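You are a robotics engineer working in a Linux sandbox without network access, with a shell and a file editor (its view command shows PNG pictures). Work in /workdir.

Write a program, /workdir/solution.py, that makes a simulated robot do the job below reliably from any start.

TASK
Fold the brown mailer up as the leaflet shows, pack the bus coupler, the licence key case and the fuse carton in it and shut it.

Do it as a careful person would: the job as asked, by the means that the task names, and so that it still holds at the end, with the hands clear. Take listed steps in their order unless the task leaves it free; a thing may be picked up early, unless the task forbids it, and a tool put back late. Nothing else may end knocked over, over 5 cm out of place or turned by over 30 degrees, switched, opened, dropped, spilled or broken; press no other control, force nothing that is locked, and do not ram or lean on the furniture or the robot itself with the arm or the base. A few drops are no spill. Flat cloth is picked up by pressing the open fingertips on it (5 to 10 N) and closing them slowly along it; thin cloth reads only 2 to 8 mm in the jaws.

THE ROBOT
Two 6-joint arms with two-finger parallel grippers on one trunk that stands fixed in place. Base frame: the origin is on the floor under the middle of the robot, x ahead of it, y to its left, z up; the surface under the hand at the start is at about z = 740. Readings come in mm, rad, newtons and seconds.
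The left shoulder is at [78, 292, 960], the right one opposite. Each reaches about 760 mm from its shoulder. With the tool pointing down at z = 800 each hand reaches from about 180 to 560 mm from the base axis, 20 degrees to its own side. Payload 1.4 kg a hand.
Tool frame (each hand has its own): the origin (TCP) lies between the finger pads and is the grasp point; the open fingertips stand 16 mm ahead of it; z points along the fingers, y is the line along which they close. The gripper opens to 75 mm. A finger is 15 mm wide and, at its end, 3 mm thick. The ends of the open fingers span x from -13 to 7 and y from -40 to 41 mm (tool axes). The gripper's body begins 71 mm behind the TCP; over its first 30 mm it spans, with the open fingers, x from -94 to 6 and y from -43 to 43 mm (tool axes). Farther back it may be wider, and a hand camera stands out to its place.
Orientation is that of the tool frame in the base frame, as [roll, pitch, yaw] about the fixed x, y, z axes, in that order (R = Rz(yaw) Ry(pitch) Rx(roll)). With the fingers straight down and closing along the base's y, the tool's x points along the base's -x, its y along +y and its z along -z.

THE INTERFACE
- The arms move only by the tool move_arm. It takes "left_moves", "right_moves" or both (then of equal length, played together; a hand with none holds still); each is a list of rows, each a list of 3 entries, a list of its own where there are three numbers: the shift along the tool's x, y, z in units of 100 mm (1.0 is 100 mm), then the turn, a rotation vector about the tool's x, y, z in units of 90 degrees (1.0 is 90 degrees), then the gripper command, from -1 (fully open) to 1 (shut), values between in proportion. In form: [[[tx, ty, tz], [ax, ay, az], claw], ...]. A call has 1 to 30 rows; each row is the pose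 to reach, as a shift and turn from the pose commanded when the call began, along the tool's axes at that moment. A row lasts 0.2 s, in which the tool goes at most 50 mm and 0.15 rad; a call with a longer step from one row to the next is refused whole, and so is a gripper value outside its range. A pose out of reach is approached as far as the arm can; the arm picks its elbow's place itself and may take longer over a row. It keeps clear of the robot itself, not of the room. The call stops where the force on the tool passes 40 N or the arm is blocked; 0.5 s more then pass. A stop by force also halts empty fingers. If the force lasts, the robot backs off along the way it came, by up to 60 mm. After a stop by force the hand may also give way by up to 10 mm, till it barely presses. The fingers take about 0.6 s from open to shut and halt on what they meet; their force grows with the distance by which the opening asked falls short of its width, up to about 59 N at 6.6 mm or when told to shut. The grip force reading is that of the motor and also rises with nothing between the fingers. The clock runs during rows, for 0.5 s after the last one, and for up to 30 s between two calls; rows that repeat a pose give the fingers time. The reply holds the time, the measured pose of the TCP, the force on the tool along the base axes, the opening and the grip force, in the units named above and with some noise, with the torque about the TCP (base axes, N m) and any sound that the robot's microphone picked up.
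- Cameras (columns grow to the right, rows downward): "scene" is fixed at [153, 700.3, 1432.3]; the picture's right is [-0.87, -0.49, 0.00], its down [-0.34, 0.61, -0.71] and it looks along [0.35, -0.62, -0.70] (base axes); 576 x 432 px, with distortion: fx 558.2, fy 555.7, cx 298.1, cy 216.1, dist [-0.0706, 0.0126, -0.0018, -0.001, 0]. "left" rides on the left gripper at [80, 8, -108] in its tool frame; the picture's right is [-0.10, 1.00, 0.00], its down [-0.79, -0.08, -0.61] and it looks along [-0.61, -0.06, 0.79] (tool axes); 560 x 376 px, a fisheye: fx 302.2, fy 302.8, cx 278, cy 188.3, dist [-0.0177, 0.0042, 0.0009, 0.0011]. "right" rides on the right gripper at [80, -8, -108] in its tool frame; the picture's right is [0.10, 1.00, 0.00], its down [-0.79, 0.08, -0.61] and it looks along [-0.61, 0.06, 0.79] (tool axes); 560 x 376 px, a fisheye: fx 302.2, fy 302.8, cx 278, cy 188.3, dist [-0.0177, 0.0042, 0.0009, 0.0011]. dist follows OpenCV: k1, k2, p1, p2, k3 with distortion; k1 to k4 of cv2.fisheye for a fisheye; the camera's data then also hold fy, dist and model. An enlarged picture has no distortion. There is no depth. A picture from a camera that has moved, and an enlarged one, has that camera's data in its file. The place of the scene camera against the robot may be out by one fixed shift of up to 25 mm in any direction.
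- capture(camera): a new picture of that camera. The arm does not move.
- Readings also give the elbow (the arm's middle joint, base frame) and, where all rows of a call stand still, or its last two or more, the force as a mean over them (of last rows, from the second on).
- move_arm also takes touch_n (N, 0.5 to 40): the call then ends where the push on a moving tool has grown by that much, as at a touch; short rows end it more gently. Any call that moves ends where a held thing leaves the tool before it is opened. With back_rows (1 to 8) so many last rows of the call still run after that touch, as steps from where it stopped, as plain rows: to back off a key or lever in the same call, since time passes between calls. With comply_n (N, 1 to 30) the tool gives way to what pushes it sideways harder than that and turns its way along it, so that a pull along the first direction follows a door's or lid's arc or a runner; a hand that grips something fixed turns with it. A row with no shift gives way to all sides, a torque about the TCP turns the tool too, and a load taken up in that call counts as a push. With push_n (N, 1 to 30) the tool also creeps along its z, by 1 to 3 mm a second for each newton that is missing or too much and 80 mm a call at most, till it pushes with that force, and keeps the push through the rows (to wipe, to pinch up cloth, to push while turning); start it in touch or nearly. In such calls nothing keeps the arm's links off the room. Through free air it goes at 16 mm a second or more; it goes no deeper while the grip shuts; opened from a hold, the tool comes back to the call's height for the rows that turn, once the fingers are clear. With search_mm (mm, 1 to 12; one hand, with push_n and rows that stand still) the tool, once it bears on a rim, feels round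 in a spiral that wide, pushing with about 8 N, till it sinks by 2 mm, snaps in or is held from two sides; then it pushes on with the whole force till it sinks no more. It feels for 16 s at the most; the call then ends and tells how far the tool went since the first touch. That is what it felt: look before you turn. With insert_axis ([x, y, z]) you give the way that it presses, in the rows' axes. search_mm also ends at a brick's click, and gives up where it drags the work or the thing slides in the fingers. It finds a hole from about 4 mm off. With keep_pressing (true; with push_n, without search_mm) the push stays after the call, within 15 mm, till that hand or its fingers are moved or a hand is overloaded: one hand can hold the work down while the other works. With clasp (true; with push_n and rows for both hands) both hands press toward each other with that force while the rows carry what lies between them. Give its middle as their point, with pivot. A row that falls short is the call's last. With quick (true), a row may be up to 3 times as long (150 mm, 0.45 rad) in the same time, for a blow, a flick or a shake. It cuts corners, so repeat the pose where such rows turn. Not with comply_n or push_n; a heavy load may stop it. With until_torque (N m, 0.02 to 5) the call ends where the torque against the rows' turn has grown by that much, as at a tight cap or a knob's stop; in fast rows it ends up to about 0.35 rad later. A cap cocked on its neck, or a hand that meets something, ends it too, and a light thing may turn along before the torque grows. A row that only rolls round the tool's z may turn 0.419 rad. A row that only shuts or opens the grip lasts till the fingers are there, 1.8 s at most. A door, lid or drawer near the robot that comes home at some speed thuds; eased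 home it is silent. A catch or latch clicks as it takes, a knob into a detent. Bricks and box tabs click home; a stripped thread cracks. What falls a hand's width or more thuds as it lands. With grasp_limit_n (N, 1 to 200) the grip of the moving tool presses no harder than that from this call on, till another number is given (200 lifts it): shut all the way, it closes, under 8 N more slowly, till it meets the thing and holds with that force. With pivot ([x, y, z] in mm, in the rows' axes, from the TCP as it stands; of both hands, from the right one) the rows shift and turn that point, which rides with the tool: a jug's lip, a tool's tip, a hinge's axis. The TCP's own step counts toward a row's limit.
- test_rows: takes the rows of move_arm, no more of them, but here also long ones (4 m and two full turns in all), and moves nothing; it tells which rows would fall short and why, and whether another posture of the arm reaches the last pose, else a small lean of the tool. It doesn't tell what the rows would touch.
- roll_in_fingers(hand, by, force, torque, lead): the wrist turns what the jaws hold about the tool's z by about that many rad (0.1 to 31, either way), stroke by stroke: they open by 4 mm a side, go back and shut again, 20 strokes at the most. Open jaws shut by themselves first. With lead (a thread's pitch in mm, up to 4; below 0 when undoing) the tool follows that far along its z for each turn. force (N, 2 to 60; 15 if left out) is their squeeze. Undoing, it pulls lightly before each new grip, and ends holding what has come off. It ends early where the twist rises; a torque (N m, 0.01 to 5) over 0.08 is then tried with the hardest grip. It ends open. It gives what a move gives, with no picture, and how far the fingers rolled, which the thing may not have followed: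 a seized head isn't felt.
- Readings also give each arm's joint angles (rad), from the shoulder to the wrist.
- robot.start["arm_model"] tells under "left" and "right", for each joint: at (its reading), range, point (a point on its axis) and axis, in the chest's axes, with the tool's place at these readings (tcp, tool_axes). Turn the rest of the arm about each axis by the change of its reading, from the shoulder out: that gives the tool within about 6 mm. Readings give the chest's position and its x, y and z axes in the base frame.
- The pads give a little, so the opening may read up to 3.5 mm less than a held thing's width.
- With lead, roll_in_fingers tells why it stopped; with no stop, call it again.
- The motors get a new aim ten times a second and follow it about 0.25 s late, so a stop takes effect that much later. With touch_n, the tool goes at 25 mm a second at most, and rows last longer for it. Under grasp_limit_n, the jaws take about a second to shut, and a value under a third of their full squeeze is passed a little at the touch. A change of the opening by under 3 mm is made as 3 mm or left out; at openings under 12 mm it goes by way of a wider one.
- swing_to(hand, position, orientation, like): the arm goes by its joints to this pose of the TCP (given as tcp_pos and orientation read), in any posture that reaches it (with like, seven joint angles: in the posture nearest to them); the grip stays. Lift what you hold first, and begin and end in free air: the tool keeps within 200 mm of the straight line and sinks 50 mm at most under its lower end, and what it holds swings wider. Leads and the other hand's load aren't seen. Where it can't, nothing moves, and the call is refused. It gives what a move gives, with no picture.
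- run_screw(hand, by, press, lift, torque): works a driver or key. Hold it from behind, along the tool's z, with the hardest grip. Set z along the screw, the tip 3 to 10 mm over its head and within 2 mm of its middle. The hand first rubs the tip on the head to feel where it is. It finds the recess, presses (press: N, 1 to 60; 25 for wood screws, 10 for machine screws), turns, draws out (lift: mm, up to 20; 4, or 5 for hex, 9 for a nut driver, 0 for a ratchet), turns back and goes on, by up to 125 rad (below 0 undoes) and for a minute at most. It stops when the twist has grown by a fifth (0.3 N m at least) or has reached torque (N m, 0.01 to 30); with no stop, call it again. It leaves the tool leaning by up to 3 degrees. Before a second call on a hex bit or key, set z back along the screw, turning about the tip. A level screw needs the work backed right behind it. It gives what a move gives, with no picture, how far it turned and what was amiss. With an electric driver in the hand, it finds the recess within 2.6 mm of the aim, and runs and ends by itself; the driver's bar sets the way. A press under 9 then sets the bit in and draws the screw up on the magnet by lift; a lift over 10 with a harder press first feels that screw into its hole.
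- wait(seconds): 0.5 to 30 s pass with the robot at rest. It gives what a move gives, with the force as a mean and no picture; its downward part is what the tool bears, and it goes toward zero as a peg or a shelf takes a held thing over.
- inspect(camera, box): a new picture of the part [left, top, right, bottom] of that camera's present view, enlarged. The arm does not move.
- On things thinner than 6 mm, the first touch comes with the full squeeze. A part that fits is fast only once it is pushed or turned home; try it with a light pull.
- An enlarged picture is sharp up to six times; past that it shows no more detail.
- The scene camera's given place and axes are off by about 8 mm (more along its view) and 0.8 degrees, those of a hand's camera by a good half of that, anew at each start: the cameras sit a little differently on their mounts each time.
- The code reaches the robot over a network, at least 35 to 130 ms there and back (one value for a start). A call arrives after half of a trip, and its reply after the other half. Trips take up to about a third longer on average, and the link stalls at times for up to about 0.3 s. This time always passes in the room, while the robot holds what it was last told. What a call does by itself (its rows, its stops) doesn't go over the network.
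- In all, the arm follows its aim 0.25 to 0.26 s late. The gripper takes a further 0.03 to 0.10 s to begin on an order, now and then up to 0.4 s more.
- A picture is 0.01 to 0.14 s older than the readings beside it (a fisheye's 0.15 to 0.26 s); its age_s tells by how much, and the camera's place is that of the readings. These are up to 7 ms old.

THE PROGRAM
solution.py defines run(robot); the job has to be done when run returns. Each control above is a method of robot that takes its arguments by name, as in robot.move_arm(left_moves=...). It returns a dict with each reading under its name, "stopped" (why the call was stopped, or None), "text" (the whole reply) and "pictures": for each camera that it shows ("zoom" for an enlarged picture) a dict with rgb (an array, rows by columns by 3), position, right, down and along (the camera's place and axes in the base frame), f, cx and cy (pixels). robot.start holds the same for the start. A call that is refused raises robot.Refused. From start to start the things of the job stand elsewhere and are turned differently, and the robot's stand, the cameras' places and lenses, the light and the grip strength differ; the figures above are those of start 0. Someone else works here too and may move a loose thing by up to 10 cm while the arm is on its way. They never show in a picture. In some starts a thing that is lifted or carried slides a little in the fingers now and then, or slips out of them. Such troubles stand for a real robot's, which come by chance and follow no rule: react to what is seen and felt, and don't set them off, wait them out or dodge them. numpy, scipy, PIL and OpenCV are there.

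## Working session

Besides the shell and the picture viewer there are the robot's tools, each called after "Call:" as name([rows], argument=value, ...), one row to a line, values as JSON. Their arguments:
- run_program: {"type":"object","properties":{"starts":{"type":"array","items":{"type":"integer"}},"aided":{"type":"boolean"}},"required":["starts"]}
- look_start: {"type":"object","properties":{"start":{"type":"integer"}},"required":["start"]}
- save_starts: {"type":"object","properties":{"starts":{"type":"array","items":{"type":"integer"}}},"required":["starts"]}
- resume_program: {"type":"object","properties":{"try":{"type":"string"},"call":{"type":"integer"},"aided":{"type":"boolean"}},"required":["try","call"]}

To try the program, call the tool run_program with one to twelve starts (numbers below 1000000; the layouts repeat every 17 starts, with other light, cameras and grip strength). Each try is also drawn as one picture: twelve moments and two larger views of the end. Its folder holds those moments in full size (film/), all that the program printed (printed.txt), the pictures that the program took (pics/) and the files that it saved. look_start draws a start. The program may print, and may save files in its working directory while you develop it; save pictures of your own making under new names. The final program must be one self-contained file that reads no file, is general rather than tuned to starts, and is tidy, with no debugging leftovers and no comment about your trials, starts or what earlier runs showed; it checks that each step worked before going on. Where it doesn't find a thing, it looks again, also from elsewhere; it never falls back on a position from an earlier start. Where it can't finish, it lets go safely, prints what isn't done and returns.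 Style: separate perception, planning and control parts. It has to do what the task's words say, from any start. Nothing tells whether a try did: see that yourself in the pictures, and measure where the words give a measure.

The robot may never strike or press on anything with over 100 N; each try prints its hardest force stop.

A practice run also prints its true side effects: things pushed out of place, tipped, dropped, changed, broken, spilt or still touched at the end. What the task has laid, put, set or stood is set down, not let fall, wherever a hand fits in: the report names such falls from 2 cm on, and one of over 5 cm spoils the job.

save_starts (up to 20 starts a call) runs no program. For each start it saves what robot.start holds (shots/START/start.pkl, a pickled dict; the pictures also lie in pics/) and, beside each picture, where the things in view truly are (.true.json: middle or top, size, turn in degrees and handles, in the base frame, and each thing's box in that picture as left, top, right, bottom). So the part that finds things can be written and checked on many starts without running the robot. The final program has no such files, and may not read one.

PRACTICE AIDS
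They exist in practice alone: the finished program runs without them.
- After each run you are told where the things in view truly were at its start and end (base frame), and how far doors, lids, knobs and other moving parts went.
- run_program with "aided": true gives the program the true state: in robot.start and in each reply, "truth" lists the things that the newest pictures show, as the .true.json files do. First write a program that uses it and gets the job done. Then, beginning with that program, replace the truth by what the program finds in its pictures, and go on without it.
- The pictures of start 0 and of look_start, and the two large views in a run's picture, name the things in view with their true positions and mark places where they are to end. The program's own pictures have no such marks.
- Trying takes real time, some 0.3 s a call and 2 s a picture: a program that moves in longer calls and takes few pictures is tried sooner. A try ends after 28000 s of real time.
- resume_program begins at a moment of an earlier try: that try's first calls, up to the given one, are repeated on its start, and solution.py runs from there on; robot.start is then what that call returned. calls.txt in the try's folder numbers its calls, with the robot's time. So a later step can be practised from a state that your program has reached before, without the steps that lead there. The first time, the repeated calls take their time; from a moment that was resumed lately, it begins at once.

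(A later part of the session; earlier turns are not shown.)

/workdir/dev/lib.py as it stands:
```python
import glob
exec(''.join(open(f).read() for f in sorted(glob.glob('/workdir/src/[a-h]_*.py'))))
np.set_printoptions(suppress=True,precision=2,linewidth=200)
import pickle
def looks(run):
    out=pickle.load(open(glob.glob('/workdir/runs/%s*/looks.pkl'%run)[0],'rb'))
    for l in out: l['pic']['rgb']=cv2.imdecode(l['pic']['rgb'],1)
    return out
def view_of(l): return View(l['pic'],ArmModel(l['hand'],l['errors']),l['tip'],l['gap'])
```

```bash
cd /workdir; cat src/g_job.py
```

```text
# ======================================================================================
# The job
# ======================================================================================

class Job:
    def __init__(self, robot):
        self.arms = Arms(robot)
        self.box = self.room = self.route = self.holder = self.load = None
        self.angles = dict.fromkeys(PANELS, 0.0)
        self.things = {}
        self.groups, self.frames, self.touches = [], [], []

    # ---- looking ---------------------------------------------------------------------

    def go_home(self, *hands):
        self.arms.swing(**{hand: home_pose(hand) for hand in hands or HANDS})

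    def look_from(self, hand, pose):
        self.arms.swing(rest=2, **{hand: pose})
        return self.arms.look(hand)

    def find_blank(self):
        self.go_home()
        self.arms.swing(rest=2, **{hand: survey_poses(hand)[0] for hand in HANDS})
        views = [self.arms.look(hand) for hand in HANDS]
        guess = search_blank(views)
        for view in views:
            sighting = sight_blank(view, guess)
            if sighting:
                self.box = blank_frame(view, sighting)
        if self.box is None:
            raise Failure("the flat mailer was not found")
        self.go_home()

    def learn_arms(self):
        """Views of the blank and a touch on it tell how the arms truly lie; the blank has to lie still meanwhile."""
        for _ in range(3):
            self.find_blank()
            self.groups, self.frames, self.touches, sightings = [], [], [], []
            for hand in HANDS:
                sightings += [sight_blank(self.look_from(hand, pose), self.box)
                              for pose in calibration_poses(hand, self.box) if self.arms.models[hand].reaches(pose)]
                self.go_home(hand)
            if all(sum(seen.hand == hand for seen in sightings if seen) >= 4 for hand in HANDS):
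                self.note_sightings(sightings, self.box)
                self.feel_blank()
                self.look_at_blank(self.box)
                if self.frames[0].near(self.frames[1], 8, 3) and all_agree(self.groups[0], self.arms.models, self.frames[0]):
                    return
            self.arms.adopt({hand: ArmModel(hand) for hand in HANDS})
        raise Failure("the blank could not be measured")

    def note_sightings(self, group, frame):
        self.groups.append([sighting for sighting in group if sighting])
        models, self.frames = calibrate(self.groups, [*self.frames, frame], self.touches)
        self.arms.adopt(models)
        self.box = self.frames[-1]

    def feel_blank(self):
        """Both hands come down on the blank, which tells the true height of the fingertips."""
        grip = Frame(self.box.x, self.box.y, np.clip(wrap(self.box.yaw, 90), -30, 30))
        self.arms.swing(**drag_poses(grip, 90))
        self.arms.move(**drag_poses(grip, 20))
        for height in (2, -3, -8, -13):
            self.arms.move(step=8, **{hand: pressing(pose, 4) for hand, pose in drag_poses(grip, height).items()})
            if all(self.arms.push(hand)[2] < -3.5 for hand in HANDS):
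                break
        self.touches = [(hand, self.arms.read_tip(hand), TABLE_Z + CARD) for hand in HANDS]
        self.lift_off(*HANDS)
        self.go_home()

    def look_at_blank(self, guess):
        group = []
        for hand in HANDS:
            view = self.look_from(hand, overview_pose(hand, guess))
            group.append(sight_blank(view, guess) or sight_blank(view, search_blank([view])))
            self.go_home(hand)
            if group[-1]:
                guess = blank_frame(view, group[-1])
        self.note_sightings(group, guess)

    def survey(self, *hands):
        views = []
        for poses in zip(*map(survey_poses, hands)):
            self.arms.swing(rest=2, **dict(zip(hands, poses)))
            views += [self.arms.look(hand) for hand in hands]
        self.go_home(*hands)
        return views

    def find_things(self, *names):
        views = self.survey(*HANDS)
        for name in names:
            self.things[name] = find_thing(name, views, TableMap(3.0))
            if self.things[name] is None:
                raise Failure(f"the {name} was not found")
        return views

    def look_round(self):
        self.room = Room(self.find_things(*THINGS), self.box, self.things)
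        self.route = plan_route(self.room, self.box)

    def approach(self, name, hand, hover):
        """Brings a hand over a thing and looks again; tells whether the thing lies about where it was expected."""
        expected = self.things[name]
        place = find_thing(name, [self.look_from(hand, hover)], TableMap.around(expected))
        if place is None:
            self.go_home(hand)
            self.find_things(name)
            return False
        self.things[name] = place
        return np.linalg.norm(place.origin - expected.origin) < 25 and abs(wrap(place.yaw - expected.yaw, 180)) < 15

    def observe(self, hand, creases=()):
        """Looks where the mailer stands and how far some creases, which were just worked on, are folded."""
        guesses = [{**self.angles, **{name: rest_of(name).usual for name in creases}}, self.angles]
        if "lid" in creases:
            guesses.append(SHUT)
        for _ in range(3):
            views = [self.look_from(hand, pose) for pose in mailer_poses(hand, self.box)]
            self.go_home(hand)
            box, angles, share = read_mailer(views, self.box, guesses, {"back", "front", "lid", *creases})
            if share > 0.68:
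                self.box, self.angles = box, angles
                return views
            self.box = search_mailer(views, self.box, guesses[0])
        raise Failure("the mailer was not seen where and as it should be")

    def is_folded(self, crease):
        return self.angles[crease] >= rest_of(crease).least

    # ---- making room -----------------------------------------------------------------

    def mailer_points(self):
        return np.vstack(placed_plates(self.box, self.angles))

    def places_for(self, name, keep_clear):
        place = self.things[name]
        others = [thing_rim(*thing) for thing in self.things.items() if thing[0] != name]
        return parking_places(self.room, nearer_hand(place), place, np.vstack([self.mailer_points(), *others]), keep_clear)

    def tow(self, name, goal):
        """The fingertips press on a thing and draw it over the table."""
        arms, hand, up = self.arms, nearer_hand(self.things[name]), THING_HEIGHT - 5
        if self.approach(name, hand, over_thing(hand, self.things[name])):
            start = self.things[name]
            pull = (goal.origin - start.origin) / max(np.linalg.norm(goal.origin - start.origin), 1)
            arms.move(**{hand: tow_pose(hand, start, 45)})
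            arms.move(step=8, **{hand: [tow_pose(hand, start, THING_HEIGHT), tow_pose(hand, start, up, 3.5)]})
            arms.move(step=10, **{hand: [tow_pose(hand, place, up, 3.5, pull) for place in way(start, goal, count=5)]})
            self.lift_off(hand)
            self.things[name] = goal
            self.approach(name, hand, over_thing(hand, goal))
        self.go_home(hand)

    def clear_way(self):
        swept = swept_points(self.box, self.route).reshape(-1, 3)
        for name in THINGS:
            for margin in (25, 18, 12, 6):
                if distances(thing_rim(name, self.things[name]), swept).min() > margin:
                    break
                self.tow(name, self.places_for(name, swept)[0])

    # ---- sliding the blank -----------------------------------------------------------

    def slide_blank(self, goal):
        for _ in range(8):
            if self.box.near(goal, 20, 7):
                return
            turn, shift = wrap(goal.yaw - self.box.yaw), (goal.origin - self.box.origin)[:2]
            share = 1 / np.ceil(max(abs(turn) / 56, np.linalg.norm(shift) / 130))
            self.look_at_blank(self.drag(share * turn, share * shift))
        raise Failure("the blank could not be turned")

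    def drag(self, turn, shift):
        arms, box = self.arms, self.box
        stroke = 1.38 * turn + 5 * np.sign(turn)
        start, end = Frame(box.x, box.y, -stroke / 2), Frame(box.x + shift[0], box.y + shift[1], stroke / 2)
        arms.swing(**drag_poses(start, 90))
        arms.move(step=15, **{hand: [raised(pose, 10), pressing(pose, 4)] for hand, pose in drag_poses(start, CARD).items()})
        arms.move(step=9, **drag_stroke(start, end))
        self.lift_off(*HANDS)
        self.go_home()
        return Frame(end.x, end.y, box.yaw + turn)

    # ---- holding and lifting ---------------------------------------------------------

    def press(self, hand, pose, down=12):
        self.arms.swing(**{hand: backed_off(raised(pose, 40), 130)})
        self.arms.move(**{hand: [backed_off(raised(pose, 12), 30), raised(pose, 12)]})
        self.arms.move(step=10, **{hand: [pose, pressing(pose, down)]})

    def lift_off(self, *hands):
        tips = {hand: self.arms.tip(hand) for hand in hands}
        self.arms.move(step=15, **{hand: [tip, raised(tip, 10)] for hand, tip in tips.items()})
        self.arms.move(**{hand: [backed_off(raised(tip, 10), 30), backed_off(raised(tip, 40), 100)]
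                          for hand, tip in tips.items()})

    def let_go(self):
        """Sets down what is carried, opens both hands a little and draws them back."""
        load, self.holder, self.load = self.load, None, None
        if load and self.arms.opening(load.hand) > 30:
            with suppress(Stopped):
                self.put_back(load)
        for hand in HANDS:
            tip = self.arms.tip(hand)
            tip = tip._replace(gap=MAX_GAP if tip.p[2] > TABLE_Z + WALL + 15 else min(tip.gap + 20, MAX_GAP))
            with suppress(Stopped):
                self.arms.move(step=10, rest=3, squeeze=200, **{hand: tip})
            with suppress(Stopped):
                self.arms.move(step=20, **{hand: [backed_off(tip, 45), raised(backed_off(tip, 70), 60)]})
            with suppress(Stopped):
                self.go_home(hand)

    def catch_edge(self, flap):
        """Presses one corner of the fingertips against the edge of a flat flap.

        Returns a function that gives the pose which holds that edge at an angle.
        """
        arms, hand = self.arms, flap.hand

        def beside(out, up, inward=0.0, upward=0.0):
            return flap.cornered(flap.at(flap.length + out, up, 3, inward, upward), *LIFTING_CORNER)

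        arms.swing(**{hand: flap.at(flap.length + 14, 100, 5)})
        arms.move(**{hand: beside(12, 12)})
        arms.move(step=8, **{hand: beside(12, -1, upward=-5)})
        table = flap.locate(arms.tip(hand))[1]
        arms.move(step=6, **{hand: [beside(12, table), beside(2, table, flap.preload), beside(2, table, flap.preload, -6)]})
        edge = flap.locate(arms.tip(hand))[0]

        def holding(angle, load, axes=LIFTING_CORNER):
            return raised(flap.cornered(flap.around(edge, angle, 0, 1.5, load, flap.preload), *axes), table)

        return holding

    def scoop(self, flap, height, load):
        """Drags the edge of a long flap up by friction and rolls the fingertips under it.

        The far corner of the fingertips lifts; tilting then brings their near corner below the card.
        """
        holding = self.catch_edge(flap)
        lift = [(0, 3, 10, -10), (0.07, 3, 10, -10), (0.2, 3, 10, -10), (0.33, 3, 10, -10), (0.5, 3, -26, -10),
                (0.65, 28, -26, -5), (0.85, 52, -24, 0), (1, 70, -22, 0)]
        path = [holding(np.degrees(np.arcsin(share * height / flap.length)), load, axes) for share, *axes in lift]
        self.arms.move(step=12, turn=6, **{flap.hand: path})

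    def crease(self, flap, leans, start, top=170, radius=52):
        """With the fingertips behind a flap, folds it over, waits for it to set and lets it back gently."""
        def on_flap(angle, share=1.0):
            return flap.around(radius, angle, np.interp(angle, *leans), 4,
                               share * crease_moment(flap.width, angle) / radius)

        self.arms.move(step=12, **{flap.hand: [on_flap(a) for a in range(start, top + 1, 5)]})
        self.arms.wait(8)
        self.arms.move(step=10, **{flap.hand: [on_flap(a, np.interp(a, (0.47 * top, 0.85 * top), (0, 1)))
                                               for a in np.linspace(top, 0.38 * top, top // 12)]})

    # ---- the leaflet's steps ---------------------------------------------------------

    def raise_back(self, attempt):
        if self.angles["back"] < 10:
            self.slide_blank(self.route.sideways)
        arms, work = self.arms, self.box.turned(-90)
        along, preload = SCOOPS[attempt % len(SCOOPS)]
        chain = Flap("left", work, BASE_X, TUCK_END - BASE_X, 2 * EAR_Y, max(along, 365 - work.x), preload)
        self.press("right", work.pose(0, -28, CARD, tool_axes(0, -50)), 16)
        self.scoop(chain, 60, 0.3)
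        arms.move(step=10, left=[chain.around(radius, a, lean, 4, crease_moment(chain.width, a) / radius)
                                 for radius, a, lean in LID_LIFT])
        self.crease(chain, ((55, 100), (70, 45)), 55)
        arms.move(left=[chain.at(70, 45, 60), chain.at(200, 110, 30)])
        self.go_home("left")
        self.lift_off("right")
        self.go_home("right")

    def raise_front(self):
        """A flat front wall is too short to be dragged up: tipping the blank back by its lid lets the fingertips under it."""
        arms, work = self.arms, self.box.turned(-90)
        along = -20 if work.x > 372 else 22
        wall = Flap("right", work, BASE_X, WALL, 2 * EAR_Y, along)
        before_lid, hold = work.pose(-20, 10, 185, tool_axes(-25)), work.pose(along - 5, 24, CARD, tool_axes(-10))
        arms.swing(right=wall.at(WALL + 60, 80, 50))
        arms.move(left=[*round_lid(work), before_lid], right=wall.at(WALL + 18, 8, 62))
        arms.move(step=14, left=work.pose(-20, 150, 185, tool_axes(-25)))
        arms.move(step=15, right=wall.at(WALL - 24, 7, 62))
        arms.move(step=14, left=before_lid)
        arms.move(left=[work.pose(-45, 10, 100, tool_axes(-10)), raised(hold, 15)])
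        arms.move(step=10, left=[hold, pressing(hold, 25)])
        arms.move(step=10, right=wall.around(52, 12, 62, 4))
        self.crease(wall, ((55, 90, 140), (62, 45, 55)), 20, 150, 54)
        arms.move(right=[wall.at(70, 60, 40), wall.at(130, 130, 20)])
        self.go_home("right")
        arms.move(step=15, left=[arms.tip("left"), raised(hold, 12)])
        arms.move(left=[work.pose(-45, 10, 100, tool_axes(-10)), *reversed(round_lid(work))])
        self.go_home("left")

    def grip_front(self, hand, along):
        arms, box = self.arms, self.box
        arms.move(**{hand: [front_grip(hand, box, 14, along, 110, 60), front_grip(hand, box, 14, along, 46, 60)]})
        arms.move(step=4, rest=2, squeeze=200, **{hand: front_grip(hand, box, 2, along, 46, 0)})
< truncated lines 302-384 >
...p=8, **{hand: [behind_side(hand, self.box, a) for a in np.linspace(outer, 90, 4)]})
            self.arms.insist(hand, roll_path(hand, self.box), step=7, turn=4.5)
        self.lock_side(hand)
        self.go_home(hand)

    def come_from_side(self, hand, pose):
        before = backed_off(pose, 80)
        self.arms.swing(**{hand: raised(shifted(before, 80 * SIDE[hand] * self.box.R[:, 1]), 40)})
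        self.arms.move(step=20, **{hand: [before, pose]})

    def straighten_back(self, hand):
        """The side wall's top only gets over the ears when the back wall is nearly upright.

        A crease sticks where it is left, within some degrees, so a nudge will do.
        """
        for top in (92, 94, 96) if self.is_folded(f"{OTHER[hand]} outer") else (98, 102, 108):
            if self.angles["back"] > 81:
                return
            path = [behind_back(hand, self.box, a) for a in (52, 75, 86, top, 88, 82, 72, 52)]
            behind, aside = shifted(path[0], 42 * self.box.R[:, 0]), 85 * SIDE[hand] * self.box.R[:, 1]
            self.arms.swing(**{hand: raised(shifted(behind, aside), 30)})
            self.arms.move(**{hand: [shifted(behind, aside), behind]})
            self.arms.move(step=8, **{hand: path})
            self.arms.move(**{hand: [shifted(path[0], aside), raised(shifted(path[0], aside), 120)]})
            self.observe(hand, ["back"])

    def raise_side(self, hand):
        """The other hand, which holds the front wall, tilts the mailer so that the fingertips get under the flap."""
        arms, holder = self.arms, OTHER[hand]
        flap = Flap(hand, self.box, BASE_Y, FLAP_END - BASE_Y, 2 * BASE_X, along=-25)
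        hold = arms.aims[holder]
        level = hold._replace(force=np.zeros(3))
        arms.swing(**{hand: flap.at(flap.length + 40, 80, 55)})
        arms.move(step=8, turn=2, **{holder: [level, tilted(level, self.box, hand, 12)]})
        arms.move(**{hand: flap.at(flap.length + 20, 28, 55)})
        arms.move(step=15, **{hand: flap.at(flap.length - 24, 28, 55)})
        arms.move(step=8, turn=2, **{holder: [level, hold]})
        arms.move(step=10, **{hand: [flap.around(radius, a, np.interp(a, (15, 45), (55, 66)), 4, 0.9) for radius, a in
                                     ((122, 18), (120, 30), (115, 45), (112, 60), (112, 75), (112, 90))]})
        if np.linalg.norm(arms.tip(hand).p - arms.aims[hand].p) > 14:
            raise Stopped("the side flap has caught on something")

    def lock_side(self, hand):
        """While the jaws keep the tab over its slot, the palm presses the wall down till it clicks."""
        arms, box, hold = self.arms, self.box, self.arms.aims[OTHER[hand]]
        for down in (14, 17, 20, 22):
            self.pinch_side(hand)
            try:
                arms.insist(hand, [wall_pinch(hand, box, 20, 0, 2), wall_pinch(hand, box, 14, 0, down)], step=5, rest=2)
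                arms.insist(hand, wall_pinch(hand, box, 14, 13, down), rest=3)
            except Stopped:
                arms.move(step=10, **{OTHER[hand]: hold})
            arms.insist(hand, wall_pinch(hand, box, 28, 13), step=10)
            if "click" in arms.heard:
                break
        arms.move(rest=2, squeeze=200, **{hand: wall_pinch(hand, box, 28, 30)})
        arms.move(**{hand: backed_off(wall_pinch(hand, box, 40, 30), 110)})

    def pinch_side(self, hand):
        """A firm pinch brings the tab over its slot; then the jaws ease, if need be by taking a new grip."""
        arms, pinch = self.arms, wall_pinch(hand, self.box, 30, 0)
        arms.insist(hand, pinch, squeeze=200, rest=4)
        if arms.opening(hand) < 1.7 * CARD:
            raise Stopped("the side wall is not in the jaws")
        arms.insist(hand, pinch, squeeze=4, rest=2)
        if arms.grip_force(hand) > 15:
            arms.insist(hand, pinch._replace(gap=13.0), rest=2)
            arms.insist(hand, pinch, squeeze=7, rest=3)

    def bring_in_reach(self, name):
        """Tows a thing that can't be gripped where it lies to where it can. Returns the grip."""
        for _ in range(4):
            model = self.arms.models[nearer_hand(self.things[name])]
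            in_the_way = np.vstack([self.mailer_points(), self.room.standing])
            grip = choose_grip(model, self.things[name], in_the_way)
            if grip:
                return grip
            places = self.places_for(name, self.mailer_points())
            self.tow(name, next((place for place in places if all(
                choose_grip(model, place.turned(turn), in_the_way) for turn in (0, -15, 15))), places[0]))
        raise Failure(f"the {name} could not be brought within reach")

    def pick(self, name):
        arms, width = self.arms, THINGS[name].width
        for _ in range(5):
            hand, place, lean = self.bring_in_reach(name)
            if not self.approach(name, hand, item_grip(place, lean, CARRY_HEIGHT, MAX_GAP)):
                continue
            seen, gap = self.things[name], min(width + 26, MAX_GAP)
            place = Frame(seen.x, seen.y, place.yaw + wrap(seen.yaw - place.yaw, 180))
            arms.move(**{hand: item_grip(place, lean, 55, gap)})
            arms.follow(hand, [item_grip(place, lean, up, gap) for up in (36, 22, 4)], 12)
            arms.move(squeeze=25, rest=6, **{hand: arms.aims[hand]._replace(gap=0.0)})
            if abs(arms.opening(hand) - width) < 6:
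                self.load = Grip(hand, place, lean)
                arms.move(step=20, **{hand: item_grip(place, lean, CARRY_HEIGHT, 0)})
                return
            arms.move(squeeze=200, rest=3, **{hand: arms.aims[hand]._replace(gap=MAX_GAP)})
            arms.move(**{hand: item_grip(place, lean, CARRY_HEIGHT, MAX_GAP)})
        raise Failure(f"the {name} could not be picked up")

    def put_in(self, name, floor):
        """A thing hangs a little toward the side that the hand leans to, so the jaws go past the middle."""
        arms, gap, (hand, _, lean) = self.arms, THINGS[name].width + 7, self.load

        def at(*place):
            return over_box(hand, self.box, lean, *place)

        arms.swing(**{hand: at(-10, 250, CARRY_HEIGHT)})
        arms.move(**{hand: [at(-10, -8, CARRY_HEIGHT), at(9, -8, 90)]})
        arms.move(step=15, **{hand: at(9, -8, floor + 17)})
        arms.move(step=5, **{hand: at(9, -8, floor + 7, 0, 3)})
        if arms.tip(hand).p[2] > arms.aims[hand].p[2] + 12:
            raise Stopped(f"the {name} came down on something")
        self.load = None
        arms.move(rest=4, squeeze=200, **{hand: at(9, -8, floor + 8, gap)})
        arms.move(step=20, **{hand: [at(9, -8, 50, gap), at(-10, 0, CARRY_HEIGHT, gap)]})
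        arms.move(**{hand: at(-15, 250, 130, gap)})

    def put_back(self, load):
        arms, (hand, place, lean) = self.arms, load
        tip = arms.tip(hand)._replace(gap=0.0)
        arms.move(step=15, **{hand: raised(tip, TABLE_Z + CARRY_HEIGHT + 20 - tip.p[2])})
        arms.move(**{hand: over_box(hand, self.box, lean, -15, 250, CARRY_HEIGHT + 10)})
        arms.swing(**{hand: item_grip(place, lean, CARRY_HEIGHT, 0)})
        arms.move(step=10, **{hand: [item_grip(place, lean, 14, 0), item_grip(place, lean, 4, 0, 2)]})

    def pack(self, name):
        floor = CARD + THING_HEIGHT * (len(THINGS) - len(self.things))
        for _ in range(4):
            hand = nearer_hand(self.things[name])
            try:
                self.centre_mailer(OTHER[hand])
                self.pick(name)
                self.put_in(name, floor)
            except Stopped as stop:
                print(f"Starting with the {name} again: {stop}")
                self.let_go()
            if lies_inside(name, self.observe(hand), self.box, floor):
                del self.things[name]
                return
            self.find_things(name)
        raise Failure(f"the {name} could not be put in")

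    def fold_lid_flaps(self, hand):
        """Folds the wing on a hand's side, and the tuck flap, while the other hand holds the lid."""
        self.centre_mailer(OTHER[hand])
        self.clamp_lid(OTHER[hand])
        if not self.is_folded(f"{hand} wing"):
            self.fold_wing(hand)
        if not self.is_folded("tuck"):
            self.fold_tuck(hand)
        self.go_home(hand)
        self.leave_lid(OTHER[hand])
        self.go_home()

    def fold_last_wing(self, hand):
        self.hold_front(OTHER[hand])
        self.fold_wing(hand)
        self.go_home(hand)
        self.leave_front()

    def clamp_lid(self, hand):
        arms = self.arms
        arms.swing(**{hand: raised(lid_clamp(hand, self.box, 175, 50), 20)})
        arms.move(**{hand: lid_clamp(hand, self.box, 64, 50)})
        arms.move(squeeze=200, rest=4, **{hand: lid_clamp(hand, self.box, 64, 0)})

    def leave_lid(self, hand):
        self.arms.move(rest=3, **{hand: lid_clamp(hand, self.box, 64, 40)})
        self.arms.move(**{hand: lid_clamp(hand, self.box, 170, 40)})

    def fold_wing(self, hand):
        arms, box = self.arms, self.box
        start = shifted(behind_wing(hand, box, 0), 16 * box.R[:, 0])
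        outside = shifted(start, 55 * SIDE[hand] * box.R[:, 1])
        arms.swing(**{hand: raised(outside, 30)})
        arms.move(**{hand: [outside, start]})
        arms.move(step=10, **{hand: [behind_wing(hand, box, a) for a in (*range(0, 151, 10), 158)]})
        arms.wait(6)
        arms.move(step=8, **{hand: [behind_wing(hand, box, a, ramp(a, 90, 150)) for a in range(150, 59, -10)]})
        arms.move(**{hand: backed_off(behind_wing(hand, box, 60, 0), 70)})

    def fold_tuck(self, hand):
        """The soft wrists need to be told the force: it grows till the flap gives, and the other hand answers it."""
        arms, box, holder = self.arms, self.box, OTHER[hand]
        hold = arms.aims[holder]

        def push_to(angle, push, **options):
            pose = behind_tuck(hand, box, angle, push)
            arms.move(**options, **{hand: pose, holder: hold._replace(force=-pose.force * (1, 1, 0))})

        start = shifted(behind_tuck(hand, box, 0), 16 * box.R[:, 0])
        arms.swing(**{hand: shifted(start, 80 * SIDE[hand] * box.R[:, 1])})
        arms.move(**{hand: start})
        angle, push = 0.0, 1.5
        for _ in range(25):
            push_to(min(angle + 14, 120), push, step=10)
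            before, angle = angle, tuck_angle(box, arms.tip(hand))
            if angle > 114:
                break
            push = np.clip(push + (min(before + 12, 118) - angle) / 10, 0.5, 7)
        arms.wait(6)
        for angle, share in ((100, 0.7), (80, 0.3), (60, 0), (40, 0)):
            push_to(angle, share * push, step=8)
        arms.move(**{hand: shifted(behind_tuck(hand, box, 40), 110 * SIDE[hand] * box.R[:, 1])})

    def shut_lid(self, hand):
        """One hand pinches the tuck flap in and draws the lid down; the other takes it over and presses it home."""
        if self.angles["lid"] < 62:
            self.draw_lid(hand)
            self.touch_lid(OTHER[hand], 66)
            self.leave_corner(hand)
        else:
            self.touch_lid(OTHER[hand], self.angles["lid"])
        self.press_lid(OTHER[hand])

    def draw_lid(self, hand):
        path = closing_path(hand, self.box, max(self.angles["lid"], 0))
        self.arms.swing(**{hand: shifted(raised(path[0], 30), 60 * SIDE[hand] * self.box.R[:, 1])})
        self.arms.move(**{hand: raised(path[0], 15)})
        self.arms.follow(hand, path[1:], 15)

    def touch_lid(self, hand, lid):
        self.arms.swing(**{hand: backed_off(on_lid(hand, self.box, lid, 20), 80)})
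        self.arms.move(**{hand: on_lid(hand, self.box, lid, 15)})
        self.arms.move(step=5, **{hand: on_lid(hand, self.box, lid + 2, 0, 2.5)})

    def leave_corner(self, hand):
        released, aside = self.arms.tip(hand)._replace(gap=MAX_GAP), 60 * SIDE[hand] * self.box.R[:, 1]
        self.arms.move(step=3, **{hand: released})
        self.arms.move(**{hand: [backed_off(released, 25), shifted(backed_off(released, 70), aside)]})

    def press_lid(self, hand):
        arms, box = self.arms, self.box
        arms.move(step=5, **{hand: [on_lid(hand, box, a, 0, down) for a, down in ((78, 3), (88, 3), (92, 4), (94, 8))]})
        self.square_front(OTHER[hand])
        arms.move(step=3, **{hand: [on_lid(hand, box, 90), on_lid(hand, box, 90, 12)]})
        arms.move(**{hand: backed_off(on_lid(hand, box, 90, 40), 80)})
        self.go_home()

    def square_front(self, hand):
        """The tuck flap pushes the front wall outward as it goes in; the fingertips push it back."""
        before = front_grip(hand, self.box, 24, 30, 56, 0)
        against = front_grip(hand, self.box, 6, 30, 56, 0)._replace(force=3 * self.box.R[:, 0])
        self.arms.swing(**{hand: front_grip(hand, self.box, 30, 130, 130, 0)})
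        self.arms.move(**{hand: [raised(before, 40), before]})
        self.arms.move(step=6, rest=8, **{hand: against})
        self.arms.move(step=6, **{hand: before})
        self.arms.move(**{hand: [raised(before, 40), front_grip(hand, self.box, 30, 130, 130, 0)]})

    # ---- the whole -------------------------------------------------------------------

    def achieve(self, creases, eye, step, attempts=3, sound=""):
        """Does a step till the pictures of one hand show its creases folded, and till its sound was heard."""
        self.arms.heard = ""
        for attempt in range(attempts):
            try:
                step(attempt)
            except Stopped as stop:
                print(f"Letting go of the {creases[0]} fold: {stop}")
                self.let_go()
            self.observe(eye, creases)
            unfolded = [name for name in creases if not self.is_folded(name)]
            if not unfolded and sound in self.arms.heard:
                return
        if unfolded:
            raise Failure(f"the {' and the '.join(unfolded)} would not fold")

    def make_room(self):
        self.learn_arms()
        self.look_round()
        self.clear_way()
        self.slide_blank(self.route.via)

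    def raise_ends(self):
        self.achieve(["back"], "right", self.raise_back, 8)
        self.achieve(["front"], "right", lambda _: self.raise_front())
        self.turn_ahead()

    def turn_in_ears(self):
        for hand in ("right", "left"):
            self.achieve([f"{hand} back ear", f"{hand} front ear"], hand, lambda _: self.fold_ears(hand))

    def roll_sides(self):
        for hand in ("left", "right"):
            creases = [f"{hand} outer", f"{hand} top", f"{hand} inner"]
            self.achieve(creases, hand, lambda _: self.fold_side(hand), 4, "click")

    def pack_things(self):
        for name in THINGS:
            self.pack(name)

    def fold_flaps(self):
        self.achieve(["right wing", "tuck"], "right", lambda _: self.fold_lid_flaps("right"))
        self.achieve(["left wing"], "left", lambda _: self.fold_last_wing("left"))

    def shut(self):
        self.achieve(["lid", "tuck"], "right", lambda _: self.shut_lid("right"))
```

```bash
cd /workdir; sed -n 298,388p src/g_job.py; cat src/h_main.py
```

```text
    def grip_front(self, hand, along):
        arms, box = self.arms, self.box
        arms.move(**{hand: [front_grip(hand, box, 14, along, 110, 60), front_grip(hand, box, 14, along, 46, 60)]})
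        arms.move(step=4, rest=2, squeeze=200, **{hand: front_grip(hand, box, 2, along, 46, 0)})
        if arms.opening(hand) < 0.8:
            raise Stopped("the jaws missed the front wall")
        self.holder = hand

    def slide_mailer(self, along):
        """The hand that holds the front wall slides the mailer to its place and holds it down there."""
        hand, goal = self.holder, self.route.ahead
        self.arms.move(turn=4, **{hand: [front_grip(hand, frame, 2, along, 46, 0, 2) for frame in way(self.box, goal)]})
        self.arms.move(step=10, **{hand: front_grip(hand, goal, 2, along, 46, 0, 15)})
        self.box = goal
        self.observe(OTHER[hand])

    def hold_front(self, hand, along=40):
        if self.holder == hand and self.box.near(self.route.ahead, 20, 7):
            return
        self.leave_front()
        self.arms.swing(**{hand: front_grip(hand, self.box, 20, along + 100, 160, 60)})
        self.grip_front(hand, along)
        if self.box.near(self.route.ahead, 16, 6):
            self.arms.move(step=10, **{hand: front_grip(hand, self.box, 2, along, 46, 0, 15)})
        else:
            self.slide_mailer(along)

    def leave_front(self):
        hand, self.holder = self.holder, None
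        if hand:
            tip = self.arms.tip(hand)
            along, box = SIDE[hand] * self.box.to_local(tip.p)[1], self.box
            self.arms.move(step=10, **{hand: tip._replace(gap=0.0)})
            self.arms.move(step=3, rest=2, **{hand: shifted(tip, -8 * box.R[:, 0])._replace(gap=45.0)})
            self.arms.move(**{hand: [front_grip(hand, box, 10, along, 115, 45), front_grip(hand, box, 20, along + 100, 160, 45)]})
            self.go_home(hand)

    def centre_mailer(self, hand):
        """Leaves the mailer free and in its place."""
        if not self.box.near(self.route.ahead, 28, 10):
            self.hold_front(hand)
        self.leave_front()

    def turn_ahead(self):
        """The left hand reaches round the lid for the standing front wall and turns the mailer by it."""
        for _ in range(3):
            if self.box.near(self.route.ahead, 120, 45):
                return
            try:
                self.arms.move(left=round_lid(self.box.turned(-90)))
                self.grip_front("left", 0)
                self.slide_mailer(0)
            except Stopped:
                self.let_go()
                self.observe("right")
        raise Failure("the mailer could not be turned to face ahead")

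    def fold_ears(self, hand):
        self.hold_front(OTHER[hand])
        for end, wall in ((1, "back"), (-1, "front")):
            if not self.is_folded(f"{hand} {wall} ear"):
                self.fold_ear(hand, end)
        self.go_home(hand)

    def fold_ear(self, hand, end):
        arms, ear = self.arms, Ear(hand, self.box, end, 75 if end > 0 else 88)
        start = shifted(ear.behind(0), (24 if end > 0 else -16) * self.box.R[:, 0])
        outside = shifted(start, 50 * SIDE[hand] * self.box.R[:, 1])
        arms.swing(**{hand: raised(outside, 70)})
        arms.move(**{hand: [outside, start]})
        arms.move(step=10, **{hand: [ear.behind(a) for a in range(0, 151, 10)]})
        arms.wait(6)
        arms.move(step=8, **{hand: [ear.behind(a, ramp(a, 85, 145)) for a in range(140, 59, -10)]})
        arms.move(**{hand: backed_off(ear.behind(60, 0), 70)})

    def fold_side(self, hand):
        self.hold_front(OTHER[hand])
        self.straighten_back(hand)
        outer, top, inner = (self.angles[f"{hand} {part}"] for part in ("outer", "top", "inner"))
        if top + inner > 150 and self.is_folded(f"{hand} outer"):
            self.come_from_side(hand, wall_pinch(hand, self.box, 36, 50, out=78))
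        else:
            if top + inner < 45:
                self.raise_side(hand)
            else:
                self.come_from_side(hand, behind_side(hand, self.box, outer - 8))
                self.arms.move(step=8, **{hand: [behind_side(hand, self.box, a) for a in np.linspace(outer, 90, 4)]})
            self.arms.insist(hand, roll_path(hand, self.box), step=7, turn=4.5)
        self.lock_side(hand)
        self.go_home(hand)



STAGES = {
    "finding the blank and making room for it": Job.make_room,
    "raising the back and the front wall": Job.raise_ends,
    "turning the ears in": Job.turn_in_ears,
    "rolling the side walls over": Job.roll_sides,
    "packing the things": Job.pack_things,
    "folding the wings and the tuck flap": Job.fold_flaps,
    "shutting the lid": Job.shut,
}


def run(robot):
    job = Job(robot)
    for done, stage in enumerate(STAGES.values()):
        try:
            stage(job)
        except Failure as failure:
            job.let_go()
            print(f"Gave up: {failure}. Not done: {'; '.join(list(STAGES)[done:])}.")
            return
    print("The mailer is folded, packed and shut.")
```

```bash
cd /workdir; cat src/d_vision.py
```

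```text
# ======================================================================================
# Perception
# ======================================================================================

class View:
    """A picture of a hand camera: where the camera was, and what its colours tell."""

    def __init__(self, picture, model, tip, gap):
        self.hand, self.tip = model.hand, tip
        axes = np.column_stack([picture["right"], picture["down"], picture["along"]])
        self.read = vec(*picture["position"]), Rotation.from_matrix(axes).as_matrix()
        self.p, self.R = model.true_camera(tip, self.read)
        self.focal = vec(picture["f"], picture["fy"])
        self.centre = vec(picture["cx"], picture["cy"])
        self.bend = [*picture["dist"][::-1], 1.0]
        self._sort_colours(picture["rgb"])
        self.hidden = self._robot_parts(Pose(*model.true_tip(*tip), gap))
        self.evidence = ((2 * self.card - 1) * (1 - self.hidden)).astype(np.float32)

    def _sort_colours(self, rgb):
        """The gripper's grey body at the lower rim of the picture tells what is neutral."""
        smooth = gaussian_filter(rgb.astype(np.float32), (0.6, 0.6, 0)) + 4
        self.height, self.width = smooth.shape[:2]
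        body = smooth[-32:-6, self.width // 2 - 50:self.width // 2 + 50].reshape(-1, 3)
        self.rgb = smooth / np.exp(np.median(np.log(body / body[:, 1:2]), axis=0)).astype(np.float32)
        log = np.log(self.rgb)
        self.red, self.yellow = log[..., 0] - log[..., 1], log[..., 1] - log[..., 2]
        self.table = ramp(self.red, -0.03, -0.1) * ramp(self.yellow, 0.04, 0.12) * ramp(self.red, -0.36, -0.28)
        light = self.rgb.mean(axis=2)
        self.light = light / np.average(light, weights=self.table + 1e-3)
        self.card = (ramp(self.red, 0.0, 0.09) * ramp(self.yellow, 0.08, 0.16) * ramp(self.yellow, 0.75, 0.55)
                     * ramp(self.light, 0.22, 0.38))
        self.pale = (ramp(self.red, -0.16, -0.08) * ramp(self.red, 0.12, 0.08) * ramp(self.yellow, 0.4, 0.25)
                     * ramp(self.light, 1.2, 1.4))
        self.tints = {"green": ramp(self.red, -0.28, -0.42) * ramp(self.yellow, 0.15, 0.3),
                      "blue": ramp(self.red + self.yellow, -0.3, -0.6),
                      "yellow": ramp(self.yellow, 0.45, 0.75) * ramp(self.red, -0.15, 0.0),
                      "grey": ramp(np.abs(self.red + 0.03), 0.15, 0.1) * ramp(np.abs(self.yellow + 0.05), 0.18, 0.13)}

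    def _robot_parts(self, hand):
        """Grey patches that reach in from the picture's rim and are dark or lie where the gripper is."""
        gripper = cv2.dilate(silhouette(self, gripper_corners(hand)), np.ones((21, 21)))
        grey = (self.tints["grey"] > 0.5) & ((self.light < 0.72) | (gripper > 0))
        grey = cv2.morphologyEx(grey.astype(np.uint8), cv2.MORPH_OPEN, np.ones((5, 5)))
        patches = cv2.connectedComponents(cv2.dilate(grey, np.ones((7, 7))))[1]
        at_rim = np.concatenate([patches[0], patches[-1], patches[:, 0], patches[:, -1]])
        return np.isin(patches, at_rim[at_rim > 0]).astype(np.float32)

    def project(self, points, camera=None):
        p, R = camera or (self.p, self.R)
        q = (np.asarray(points) - p) @ R
        radius = np.hypot(q[..., 0], q[..., 1]) + 1e-9
        angle = np.minimum(np.arctan2(radius, q[..., 2]), 1.5)
        return self.centre + self.focal * q[..., :2] * (angle * np.polyval(self.bend, angle**2) / radius)[..., None]

    def shows(self, pixels, margin=4):
        return np.all((pixels >= margin) & (pixels < vec(self.width, self.height) - margin - 1), axis=-1)

    @staticmethod
    def sample(image, pixels, order=1):
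        return map_coordinates(image, [pixels[..., 1], pixels[..., 0]], order=order, mode="nearest")


def silhouette(view, bodies):
    """The pixels that some convex bodies cover."""
    mask = np.zeros(view.card.shape, np.uint8)
    for points in bodies:
        cv2.fillConvexPoly(mask, cv2.convexHull(np.round(16 * view.project(points)).astype(np.int32)), 1, shift=4)
    return mask


class TableMap:
    """A grid over the table: rows along x, columns along y."""

    def __init__(self, cell, x_range=(0, 900), y_range=(-620, 620)):
        self.cell = cell
        x, y = np.meshgrid(np.arange(*x_range, cell), np.arange(*y_range, cell), indexing="ij")
        self.points = np.stack([x, y, np.full(x.shape, TABLE_Z)], axis=-1)

    @classmethod
    def around(cls, place):
        return cls(2.0, (place.x - 130, place.x + 130), (place.y - 130, place.y + 130))

    def paint(self, view, image, height=0.0):
        """A layer of a picture laid on the table, and which cells the picture shows."""
        pixels = view.project(self.points + vec(0, 0, height))
        steep = np.linalg.norm(self.points - view.p, axis=-1) < 2.2 * (view.p[2] - TABLE_Z)
        seen = steep & view.shows(pixels) & (view.sample(view.hidden, pixels, 0) == 0)
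        return view.sample(image, pixels), seen

    def mosaic(self, views, layer, height):
        """A layer of several pictures laid on the table; those taken from most nearly above count most."""
        total, weights = 0.0, 1e-9
        for view in views:
            values, seen = self.paint(view, layer(view), height)
            weight = seen / (1 + (np.linalg.norm(self.points[..., :2] - view.p[:2], axis=-1) / 150)**6)
            total, weights = total + weight * values, weights + weight
        return total / weights


def find_thing(name, views, grid, floor=0.0):
    """Where a thing lies: the best match of its size, its tint and its pale label. None if nothing matches.

    A thing that has turned over shows no label, so its size has to match better.
    """
    thing = THINGS[name]
    tints = [grid.mosaic(views, lambda view: view.tints[tint], floor + THING_HEIGHT / 2) for tint in thing.tints]
    label = grid.mosaic(views, lambda view: view.pale, floor + THING_HEIGHT / 2)
    body = cv2.morphologyEx(np.max([*tints, label], axis=0), cv2.MORPH_CLOSE, np.ones(2 * [int(15 / grid.cell)]))
    offsets = TableMap(grid.cell, (-60, 61), (-60, 61)).points
    best = (0.6, None)
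    for yaw in range(-90, 90, 4):
        beyond = np.max(np.abs(offsets @ rot_z(yaw))[..., :2] - (thing.length / 2, thing.width / 2), axis=-1)
        top, around = ramp(beyond, 3, -3), ramp(beyond, 0, 9) * ramp(beyond, 18, 15)
        tinted, labelled = ramp(mean_under(tints[0], top), 0.02, 0.07), ramp(mean_under(label, top), 0.01, 0.04)
        score = (mean_under(body, top) - mean_under(body, around)) * tinted * (0.77 + 0.23 * labelled)
        at = np.unravel_index(np.argmax(score), score.shape)
        if score[at] > best[0]:
            best = score[at], Frame(*grid.points[at][:2], yaw)
    return best[1]


def mean_under(image, shape):
    return cv2.filter2D(image, -1, shape / shape.sum(), borderType=cv2.BORDER_CONSTANT)


class Room:
    """The table's front edge, and what stands on the table apart from the flat blank and the things to pack."""

    def __init__(self, views, blank, things):
        grid = TableMap(4.0)
        table, seen = np.array([grid.paint(view, view.table) for view in views]).transpose(1, 0, 2, 3)
        bare = np.max(table * seen, axis=0) > 0.5
        self.edge = grid.points[np.argmax(bare.sum(axis=1) > 40), 0, 0]
        taken = cv2.morphologyEx((seen.any(axis=0) & ~bare).astype(np.uint8), cv2.MORPH_OPEN, np.ones((3, 3)))
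        points = grid.points[(taken > 0) & (grid.points[..., 0] > self.edge + 12)]
        known = np.vstack([*placed_plates(blank, {}), *(thing_rim(*thing) for thing in things.items())])
        self.standing = points[~on_blank(blank.to_local(points)) & (distances(points, known) > 16)] + vec(0, 0, 45)


def search_blank(views):
    """The rough place of the flat blank: the best match of its shape to the card in the pictures."""
    grid = TableMap(8.0)
    evidence = np.zeros(grid.points.shape[:2], np.float32)
    for view in views:
        card, seen = grid.paint(view, view.card)
        evidence += seen * (2 * card - 1)
    offsets = TableMap(grid.cell, (-328, 329), (-328, 329)).points
    best = (-np.inf, None)
    for yaw in range(0, 360, 4):
        local = (offsets @ rot_z(yaw))[..., :2]
        shape = on_blank(local.reshape(-1, 2)).reshape(local.shape[:2]).astype(np.float32)
        score = cv2.filter2D(evidence, -1, 2 * shape - cv2.dilate(shape, np.ones((9, 9))),
                             borderType=cv2.BORDER_CONSTANT)
        at = np.unravel_index(np.argmax(score), score.shape)
        if score[at] > best[0]:
            best = score[at], Frame(*grid.points[at][:2], yaw)
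    return best[1]


def find_rim(view, pixels, outward, reach):
    """Near each pixel, the place where card ends in the outward direction, and whether it does."""
    steps = np.arange(-reach - 2, reach + 2.01, 0.5)
    lines = pixels[:, None] + steps[None, :, None] * outward[:, None]
    card = view.sample(view.card, lines)
    drop = edge = card[:, :-8] - card[:, 8:]
    if reach <= 4:
        red = view.sample(view.rgb[..., 0], lines)
        edge = (red[:, 3:-5] - red[:, 5:-3]) * (drop > 0.3)
    rows, at = np.arange(len(pixels)), np.clip(np.argmax(edge, axis=1), 1, edge.shape[1] - 2)
    before, peak, after = edge[rows, at - 1], edge[rows, at], edge[rows, at + 1]
    shift = steps[4:-4][at] + 0.5 * np.clip((before - after) / (2 * (before - 2 * peak + after) - 1e-9), -1, 1)
    found = pixels + shift[:, None] * outward
    return found, view.shows(found) & (drop[rows, at] > 0.4) & (view.sample(view.hidden, found, 0) == 0)


def pixel_normals(view, points, normals, camera=None):
    """Pixels of points on level rims, and the direction across the rim at each."""
    pixels = view.project(points, camera)
    along = view.project(points + np.cross((0, 0, 1), normals), camera) - pixels
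    across = along[:, ::-1] * (1, -1) / (np.linalg.norm(along, axis=1, keepdims=True) + 1e-9)
    return pixels, across * np.sign(np.sum(across * (view.project(points + normals, camera) - pixels), 1))[:, None]


def robust_step(residuals, size, scale, damping):
    """One Gauss-Newton step from zero that gives little weight to residuals beyond scale."""
    r = residuals(np.zeros(size))
    J = np.column_stack([(residuals(0.1 * unit) - r) / 0.1 for unit in np.eye(size)])
    weights = 1 / (1 + (r / scale)**2)
    return -np.linalg.solve(J.T @ (J * weights[:, None]) + damping * np.eye(size), J.T @ (weights * r))


Sighting = namedtuple("Sighting", "hand tip read p R")


def sight_blank(view, guess):
    """The camera's place and axes in the frame of the flat blank; None if its outline doesn't fit."""
    points, normals = BLANK_RIM
    p, R = guess.to_local(view.p), guess.R.T @ view.R
    for reach in (30, 24, 16, 10, 6, 4, 3, 3):
        pixels, across = pixel_normals(view, points, normals, (p, R))
        found, good = find_rim(view, pixels, across, reach)
        if good.sum() < 60:
            return None

        def misses(x):
            camera = p + x[:3], from_rotvec(x[3:] / 200) @ R
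            return np.sum((view.project(points[good], camera) - found[good]) * across[good], axis=1)

        for _ in range(4):
            x = robust_step(misses, 6, max(0.5, reach / 4), 0.3 if reach > 6 else 0.02)
            p, R = p + x[:3], from_rotvec(x[3:] / 200) @ R
    close = np.sum(np.abs(misses(np.zeros(6))) < 0.7)
    open_to_view = np.sum(view.shows(pixels) & (view.sample(view.hidden, pixels, 0) == 0))
    return Sighting(view.hand, view.tip, view.read, p, R) if close > max(70, 0.55 * open_to_view) else None


def blank_frame(view, sighting):
    """Where the blank lies by one picture."""
    R = view.R @ sighting.R.T
    yaw = np.degrees(np.arctan2(R[1, 0] - R[0, 1], R[0, 0] + R[1, 1]))
    return Frame(*(view.p - R @ sighting.p)[:2], yaw)


def all_agree(sightings, models, frame):
    """Whether all sightings show the blank in the same place."""
    return all(np.linalg.norm(frame.to_world(seen.p) - models[seen.hand].true_camera(seen.tip, seen.read)[0]) < 10
               for seen in sightings)


def cover(views, box, angles):
    """By how many pixels card outweighs other things within the mailer's silhouette."""
    plates = placed_plates(box, angles)
    return sum(cv2.sumElems(view.evidence * silhouette(view, plates))[0] for view in views)


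def rim_pixels(view, box, angles):
    """The pixels of the plates' points, the direction across the rim at each, and which the robot doesn't hide."""
    pixels = view.project(np.vstack(placed_plates(box, angles)))
    along = view.project(np.vstack(placed_plates(box, angles, 1.0))) - pixels
    across = along[:, ::-1] * (1, -1) / (np.linalg.norm(along, axis=1, keepdims=True) + 1e-9)
    return pixels, across, view.shows(pixels) & (view.sample(view.hidden, pixels, 0) == 0) & across.any(axis=1)


def outline_marks(view, box, angles, reach):
    """The plates' points that lie on the silhouette and in view; the way out there; where card ends, and if it does."""
    mask = silhouette(view, placed_plates(box, angles))
    pixels, across, shown = rim_pixels(view, box, angles)
    side = view.sample(mask, pixels - 1.8 * across, 0).astype(int) - view.sample(mask, pixels + 1.8 * across, 0)
    index = np.flatnonzero((side != 0) & shown)
    outward = (side[:, None] * across)[index]
    return index, outward, *find_rim(view, pixels[index], outward, reach)


def fit_outline(views, box, angles, creases):
    """The mailer's frame and the angles of some creases by its outline, and the share of the outline that fits."""
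    def unpack(x):
        return (Frame(box.x + x[0], box.y + x[1], box.yaw + x[2] / 2),
                {**angles, **{name: angles[name] + change for name, change in zip(creases, x[3:])}})

    def misses(x, marks):
        points = np.vstack(placed_plates(*unpack(x)))
        return np.concatenate([np.sum((view.project(points[index]) - found) * outward, axis=1)[good]
                               for view, (index, outward, found, good) in zip(views, marks)])

    x = np.zeros(3 + len(creases))
    for reach in (16, 12, 8, 5, 5):
        marks = [outline_marks(view, *unpack(x), reach) for view in views]
        for _ in range(2):
            x = x + robust_step(lambda step: np.append(misses(x + step, marks), (x + step) / 3), len(x), reach / 4, 0.5)
    return *unpack(x), np.sum(np.abs(misses(x, marks)) < 3) / max(40, sum(len(index) for index, *_ in marks))


def unobstructed(view, box, angles, points):
    """Which of some points no panel hides from the camera."""
    eye, points, free = box.to_local(view.p), box.to_local(points), np.ones(len(points), bool)
    for name, (R, t) in fold(angles).items():
        start, rays = (eye - t) @ R, (points - eye) @ R
        share = (CARD / 2 - start[2]) / (rays[:, 2] + 1e-9)
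        in_front = (share > 0) & ((1 - share) * np.linalg.norm(rays, axis=1) > 6)
        free &= ~(in_front & inside(PANELS[name].outline, start + share[:, None] * rays))
    return free


def rim_contrast(views, box, angles, flap):
    """How sharply the brightness changes across the free rim of a flap; this also shows against other card."""
    rim, steps = free_rim(flap), []
    for view in views:
        pixels, across, shown = (values[rim] for values in rim_pixels(view, box, angles))
        shown &= unobstructed(view, box, angles, np.vstack(placed_plates(box, angles))[rim])
        line = np.log([view.sample(view.light, pixels + offset * across) for offset in np.arange(-2.5, 3)])
        steps += list(np.minimum(np.abs(line[3:] - line[:3]).max(axis=0), 0.2)[shown])
    return np.sum(steps) / (len(steps) + 15)


def nearby_frames(box, shifts, turns):
    return [Frame(box.x + dx, box.y + dy, box.yaw + turn) for dx, dy, turn in product(shifts, shifts, turns)]


def likeliest_angle(views, box, angles, crease):
    """A large panel is told by the silhouette; a small flap also by its rim, as it often lies before other card."""
    def score(angle):
        trial = {**angles, crease: angle}
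        contrast = rim_contrast(views, box, trial, crease) if crease in SMALL_FLAPS else 0.0
        return cover(views, box, trial) + 20000 * contrast - 3 * abs(angle - angles[crease])

    return max(possible_angles(crease), key=score)


def read_mailer(views, box, guesses, creases):
    """The mailer's frame, its angles and the share of its outline that fits, from guesses at the angles."""
    small, large = ([name for name in PANELS if name in creases and (name in SMALL_FLAPS) == kind] for kind in (1, 0))
    angles = dict(max(guesses, key=lambda guess: cover(views, box, guess)))
    for shift, turn in ((10, 3), (4, 1.5)):
        frames = nearby_frames(box, (0, -shift, shift), (0, -turn, turn))
        box = max(frames, key=lambda frame: cover(views, frame, angles))
        for name in large:
            angles[name] = likeliest_angle(views, box, angles, name)
    box, angles, _ = fit_outline(views, box, angles, large)
    for name in small:
        angles[name] = likeliest_angle(views, box, angles, name)
    return fit_outline(views, box, angles, large + small)


def search_mailer(views, box, angles):
    """The rough frame of a mailer that has been moved."""
    for shifts, turns in ((range(-120, 121, 30), (0, -20, 20)), ((0, -15, 15), range(-24, 25, 6))):
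        box = max(nearby_frames(box, shifts, turns), key=lambda frame: cover(views, frame, angles))
    return box


def lies_inside(name, views, box, floor):
    """Whether a thing's tints show on top of what the mailer holds."""
    x, y = np.meshgrid(np.arange(-40, 41, 2.0), np.arange(-66, 67, 2.0))
    points = box.to_world(np.stack([x, y, np.full(x.shape, floor + THING_HEIGHT)], axis=-1))
    return any(view.sample(sum(view.tints[tint] for tint in THINGS[name].tints) * (1 - view.hidden),
                           view.project(points)).mean() > 0.08 for view in views)


def calibrate(groups, frames, touches):
    """The arm models and blank frames that explain what was seen and felt.

    There is one group of sightings for each frame; a touch is a hand, its pose read and the true height.
    """
    count = len(ArmModel.SPREAD)

    def unpack(x):
        models = {hand: ArmModel(hand, ArmModel.USUAL + ArmModel.SPREAD * x[i * count:(i + 1) * count])
                  for i, hand in enumerate(HANDS)}
        moves = x[2 * count:].reshape(-1, 3)
        return models, [Frame(f.x + m[0], f.y + m[1], f.yaw + m[2]) for f, m in zip(frames, moves)]

    def misses(x):
        models, placed = unpack(x)
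        result = [x[:2 * count], [(models[hand].true_tip(*tip)[0][2] - z) / 0.6 for hand, tip, z in touches]]
        for group, frame in zip(groups, placed):
            for seen in group:
                p, R = models[seen.hand].true_camera(seen.tip, seen.read)
                turn = to_rotvec(frame.R @ seen.R @ R.T)
                result += [(frame.to_world(seen.p) - p + np.cross(turn, 200 * R[:, 2])) / 0.7, np.degrees(turn) / 0.15]
        return np.concatenate(result)

    x = np.zeros(2 * count + 3 * len(frames))
    for scale in (100, 100, 4, 3):
        x = x + robust_step(lambda step: misses(x + step), len(x), scale, 1e-4)
    return unpack(x)
```

```bash
cd /workdir; cat dev/t15.py; cat dev/final.sh; ls runs/086_start57; ls runs/086_start57/pics | tail -20; tail -25 runs/086_start57/calls.txt | cut -c1-160
```

```text
import sys
exec(open('/workdir/dev/lib.py').read())
d=glob.glob('/workdir/runs/%s*'%sys.argv[1])[0]; a,b=int(sys.argv[2]),int(sys.argv[3])
LK=[l for l in pickle.load(open(d+'/looks.pkl','rb')) if a<=l['n']<=b]
def mk(l): return View({**l['pic'],'rgb':cv2.imdecode(l['pic']['rgb'],1)},ArmModel(l['hand'],l['errors']),l['tip'],l['gap'])
V=[mk(l) for l in LK]; print([(l['n'],l['hand']) for l in LK])
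g=TableMap(2.0,(200,700),(-500,500))
rows=[np.hstack([np.clip(v.rgb*(1-.5*v.hidden[...,None]),0,255)[::1,::1] for v in V if v.hand=='left'])]
m=np.stack([g.mosaic(V,lambda v:v.rgb[...,c],8) for c in range(3)],-1)[::-1,::-1]
t=np.stack([g.mosaic(V,lambda v:v.tints['yellow'],8),g.mosaic(V,lambda v:v.pale,8),g.mosaic(V,lambda v:v.tints['blue'],8)],-1)[::-1,::-1]*255
r2=np.hstack([m,t]); r2=cv2.resize(r2,(rows[0].shape[1],int(r2.shape[0]*rows[0].shape[1]/r2.shape[1])))
cv2.imwrite('/workdir/tmp/a.png',np.vstack([rows[0],r2])[...,::-1])
for n in THINGS: print(n,find_thing(n,V,TableMap(3.0)))
#!/bin/bash
cd /workdir; cat src/[a-h]_*.py > solution.py; python3 -m pyflakes solution.py 2>/dev/null; python3 -c "compile(open('solution.py').read(),'s','exec')"; awk 'length>120' solution.py | wc -l
calls.txt
cp_make_room.pkl
cp_raise_ends.pkl
cp_roll_sides.pkl
cp_turn_in_ears.pkl
film
film.png
log.pkl
looks.pkl
out.txt
pics
printed.txt
solution.py
372_right.json
372_right.png
389_right.json
389_right.png
392_right.json
392_right.png
394_right.json
394_right.png
397_left.json
397_left.png
398_right.json
398_right.png
400_left.json
400_left.png
401_right.json
401_right.png
403_left.json
403_left.png
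404_right.json
404_right.png
333 737.8 s move_arm
334 739.2 s move_arm
335 742.8 s move_arm
336 744.1 s move_arm
337 744.9 s move_arm
338 746.2 s move_arm
339 748.4 s move_arm
340 751.5 s move_arm
341 755.3 s move_arm
342 755.3 s capture
343 757.5 s move_arm
344 757.7 s capture
345 759.5 s move_arm
346 759.6 s capture
347 762.0 s move_arm
348 768.6 s move_arm
349 768.6 s capture
350 768.7 s capture
351 770.5 s move_arm
352 770.6 s capture
353 770.7 s capture
354 772.5 s move_arm
355 772.6 s capture
356 772.7 s capture
357 775.9 s move_arm
```

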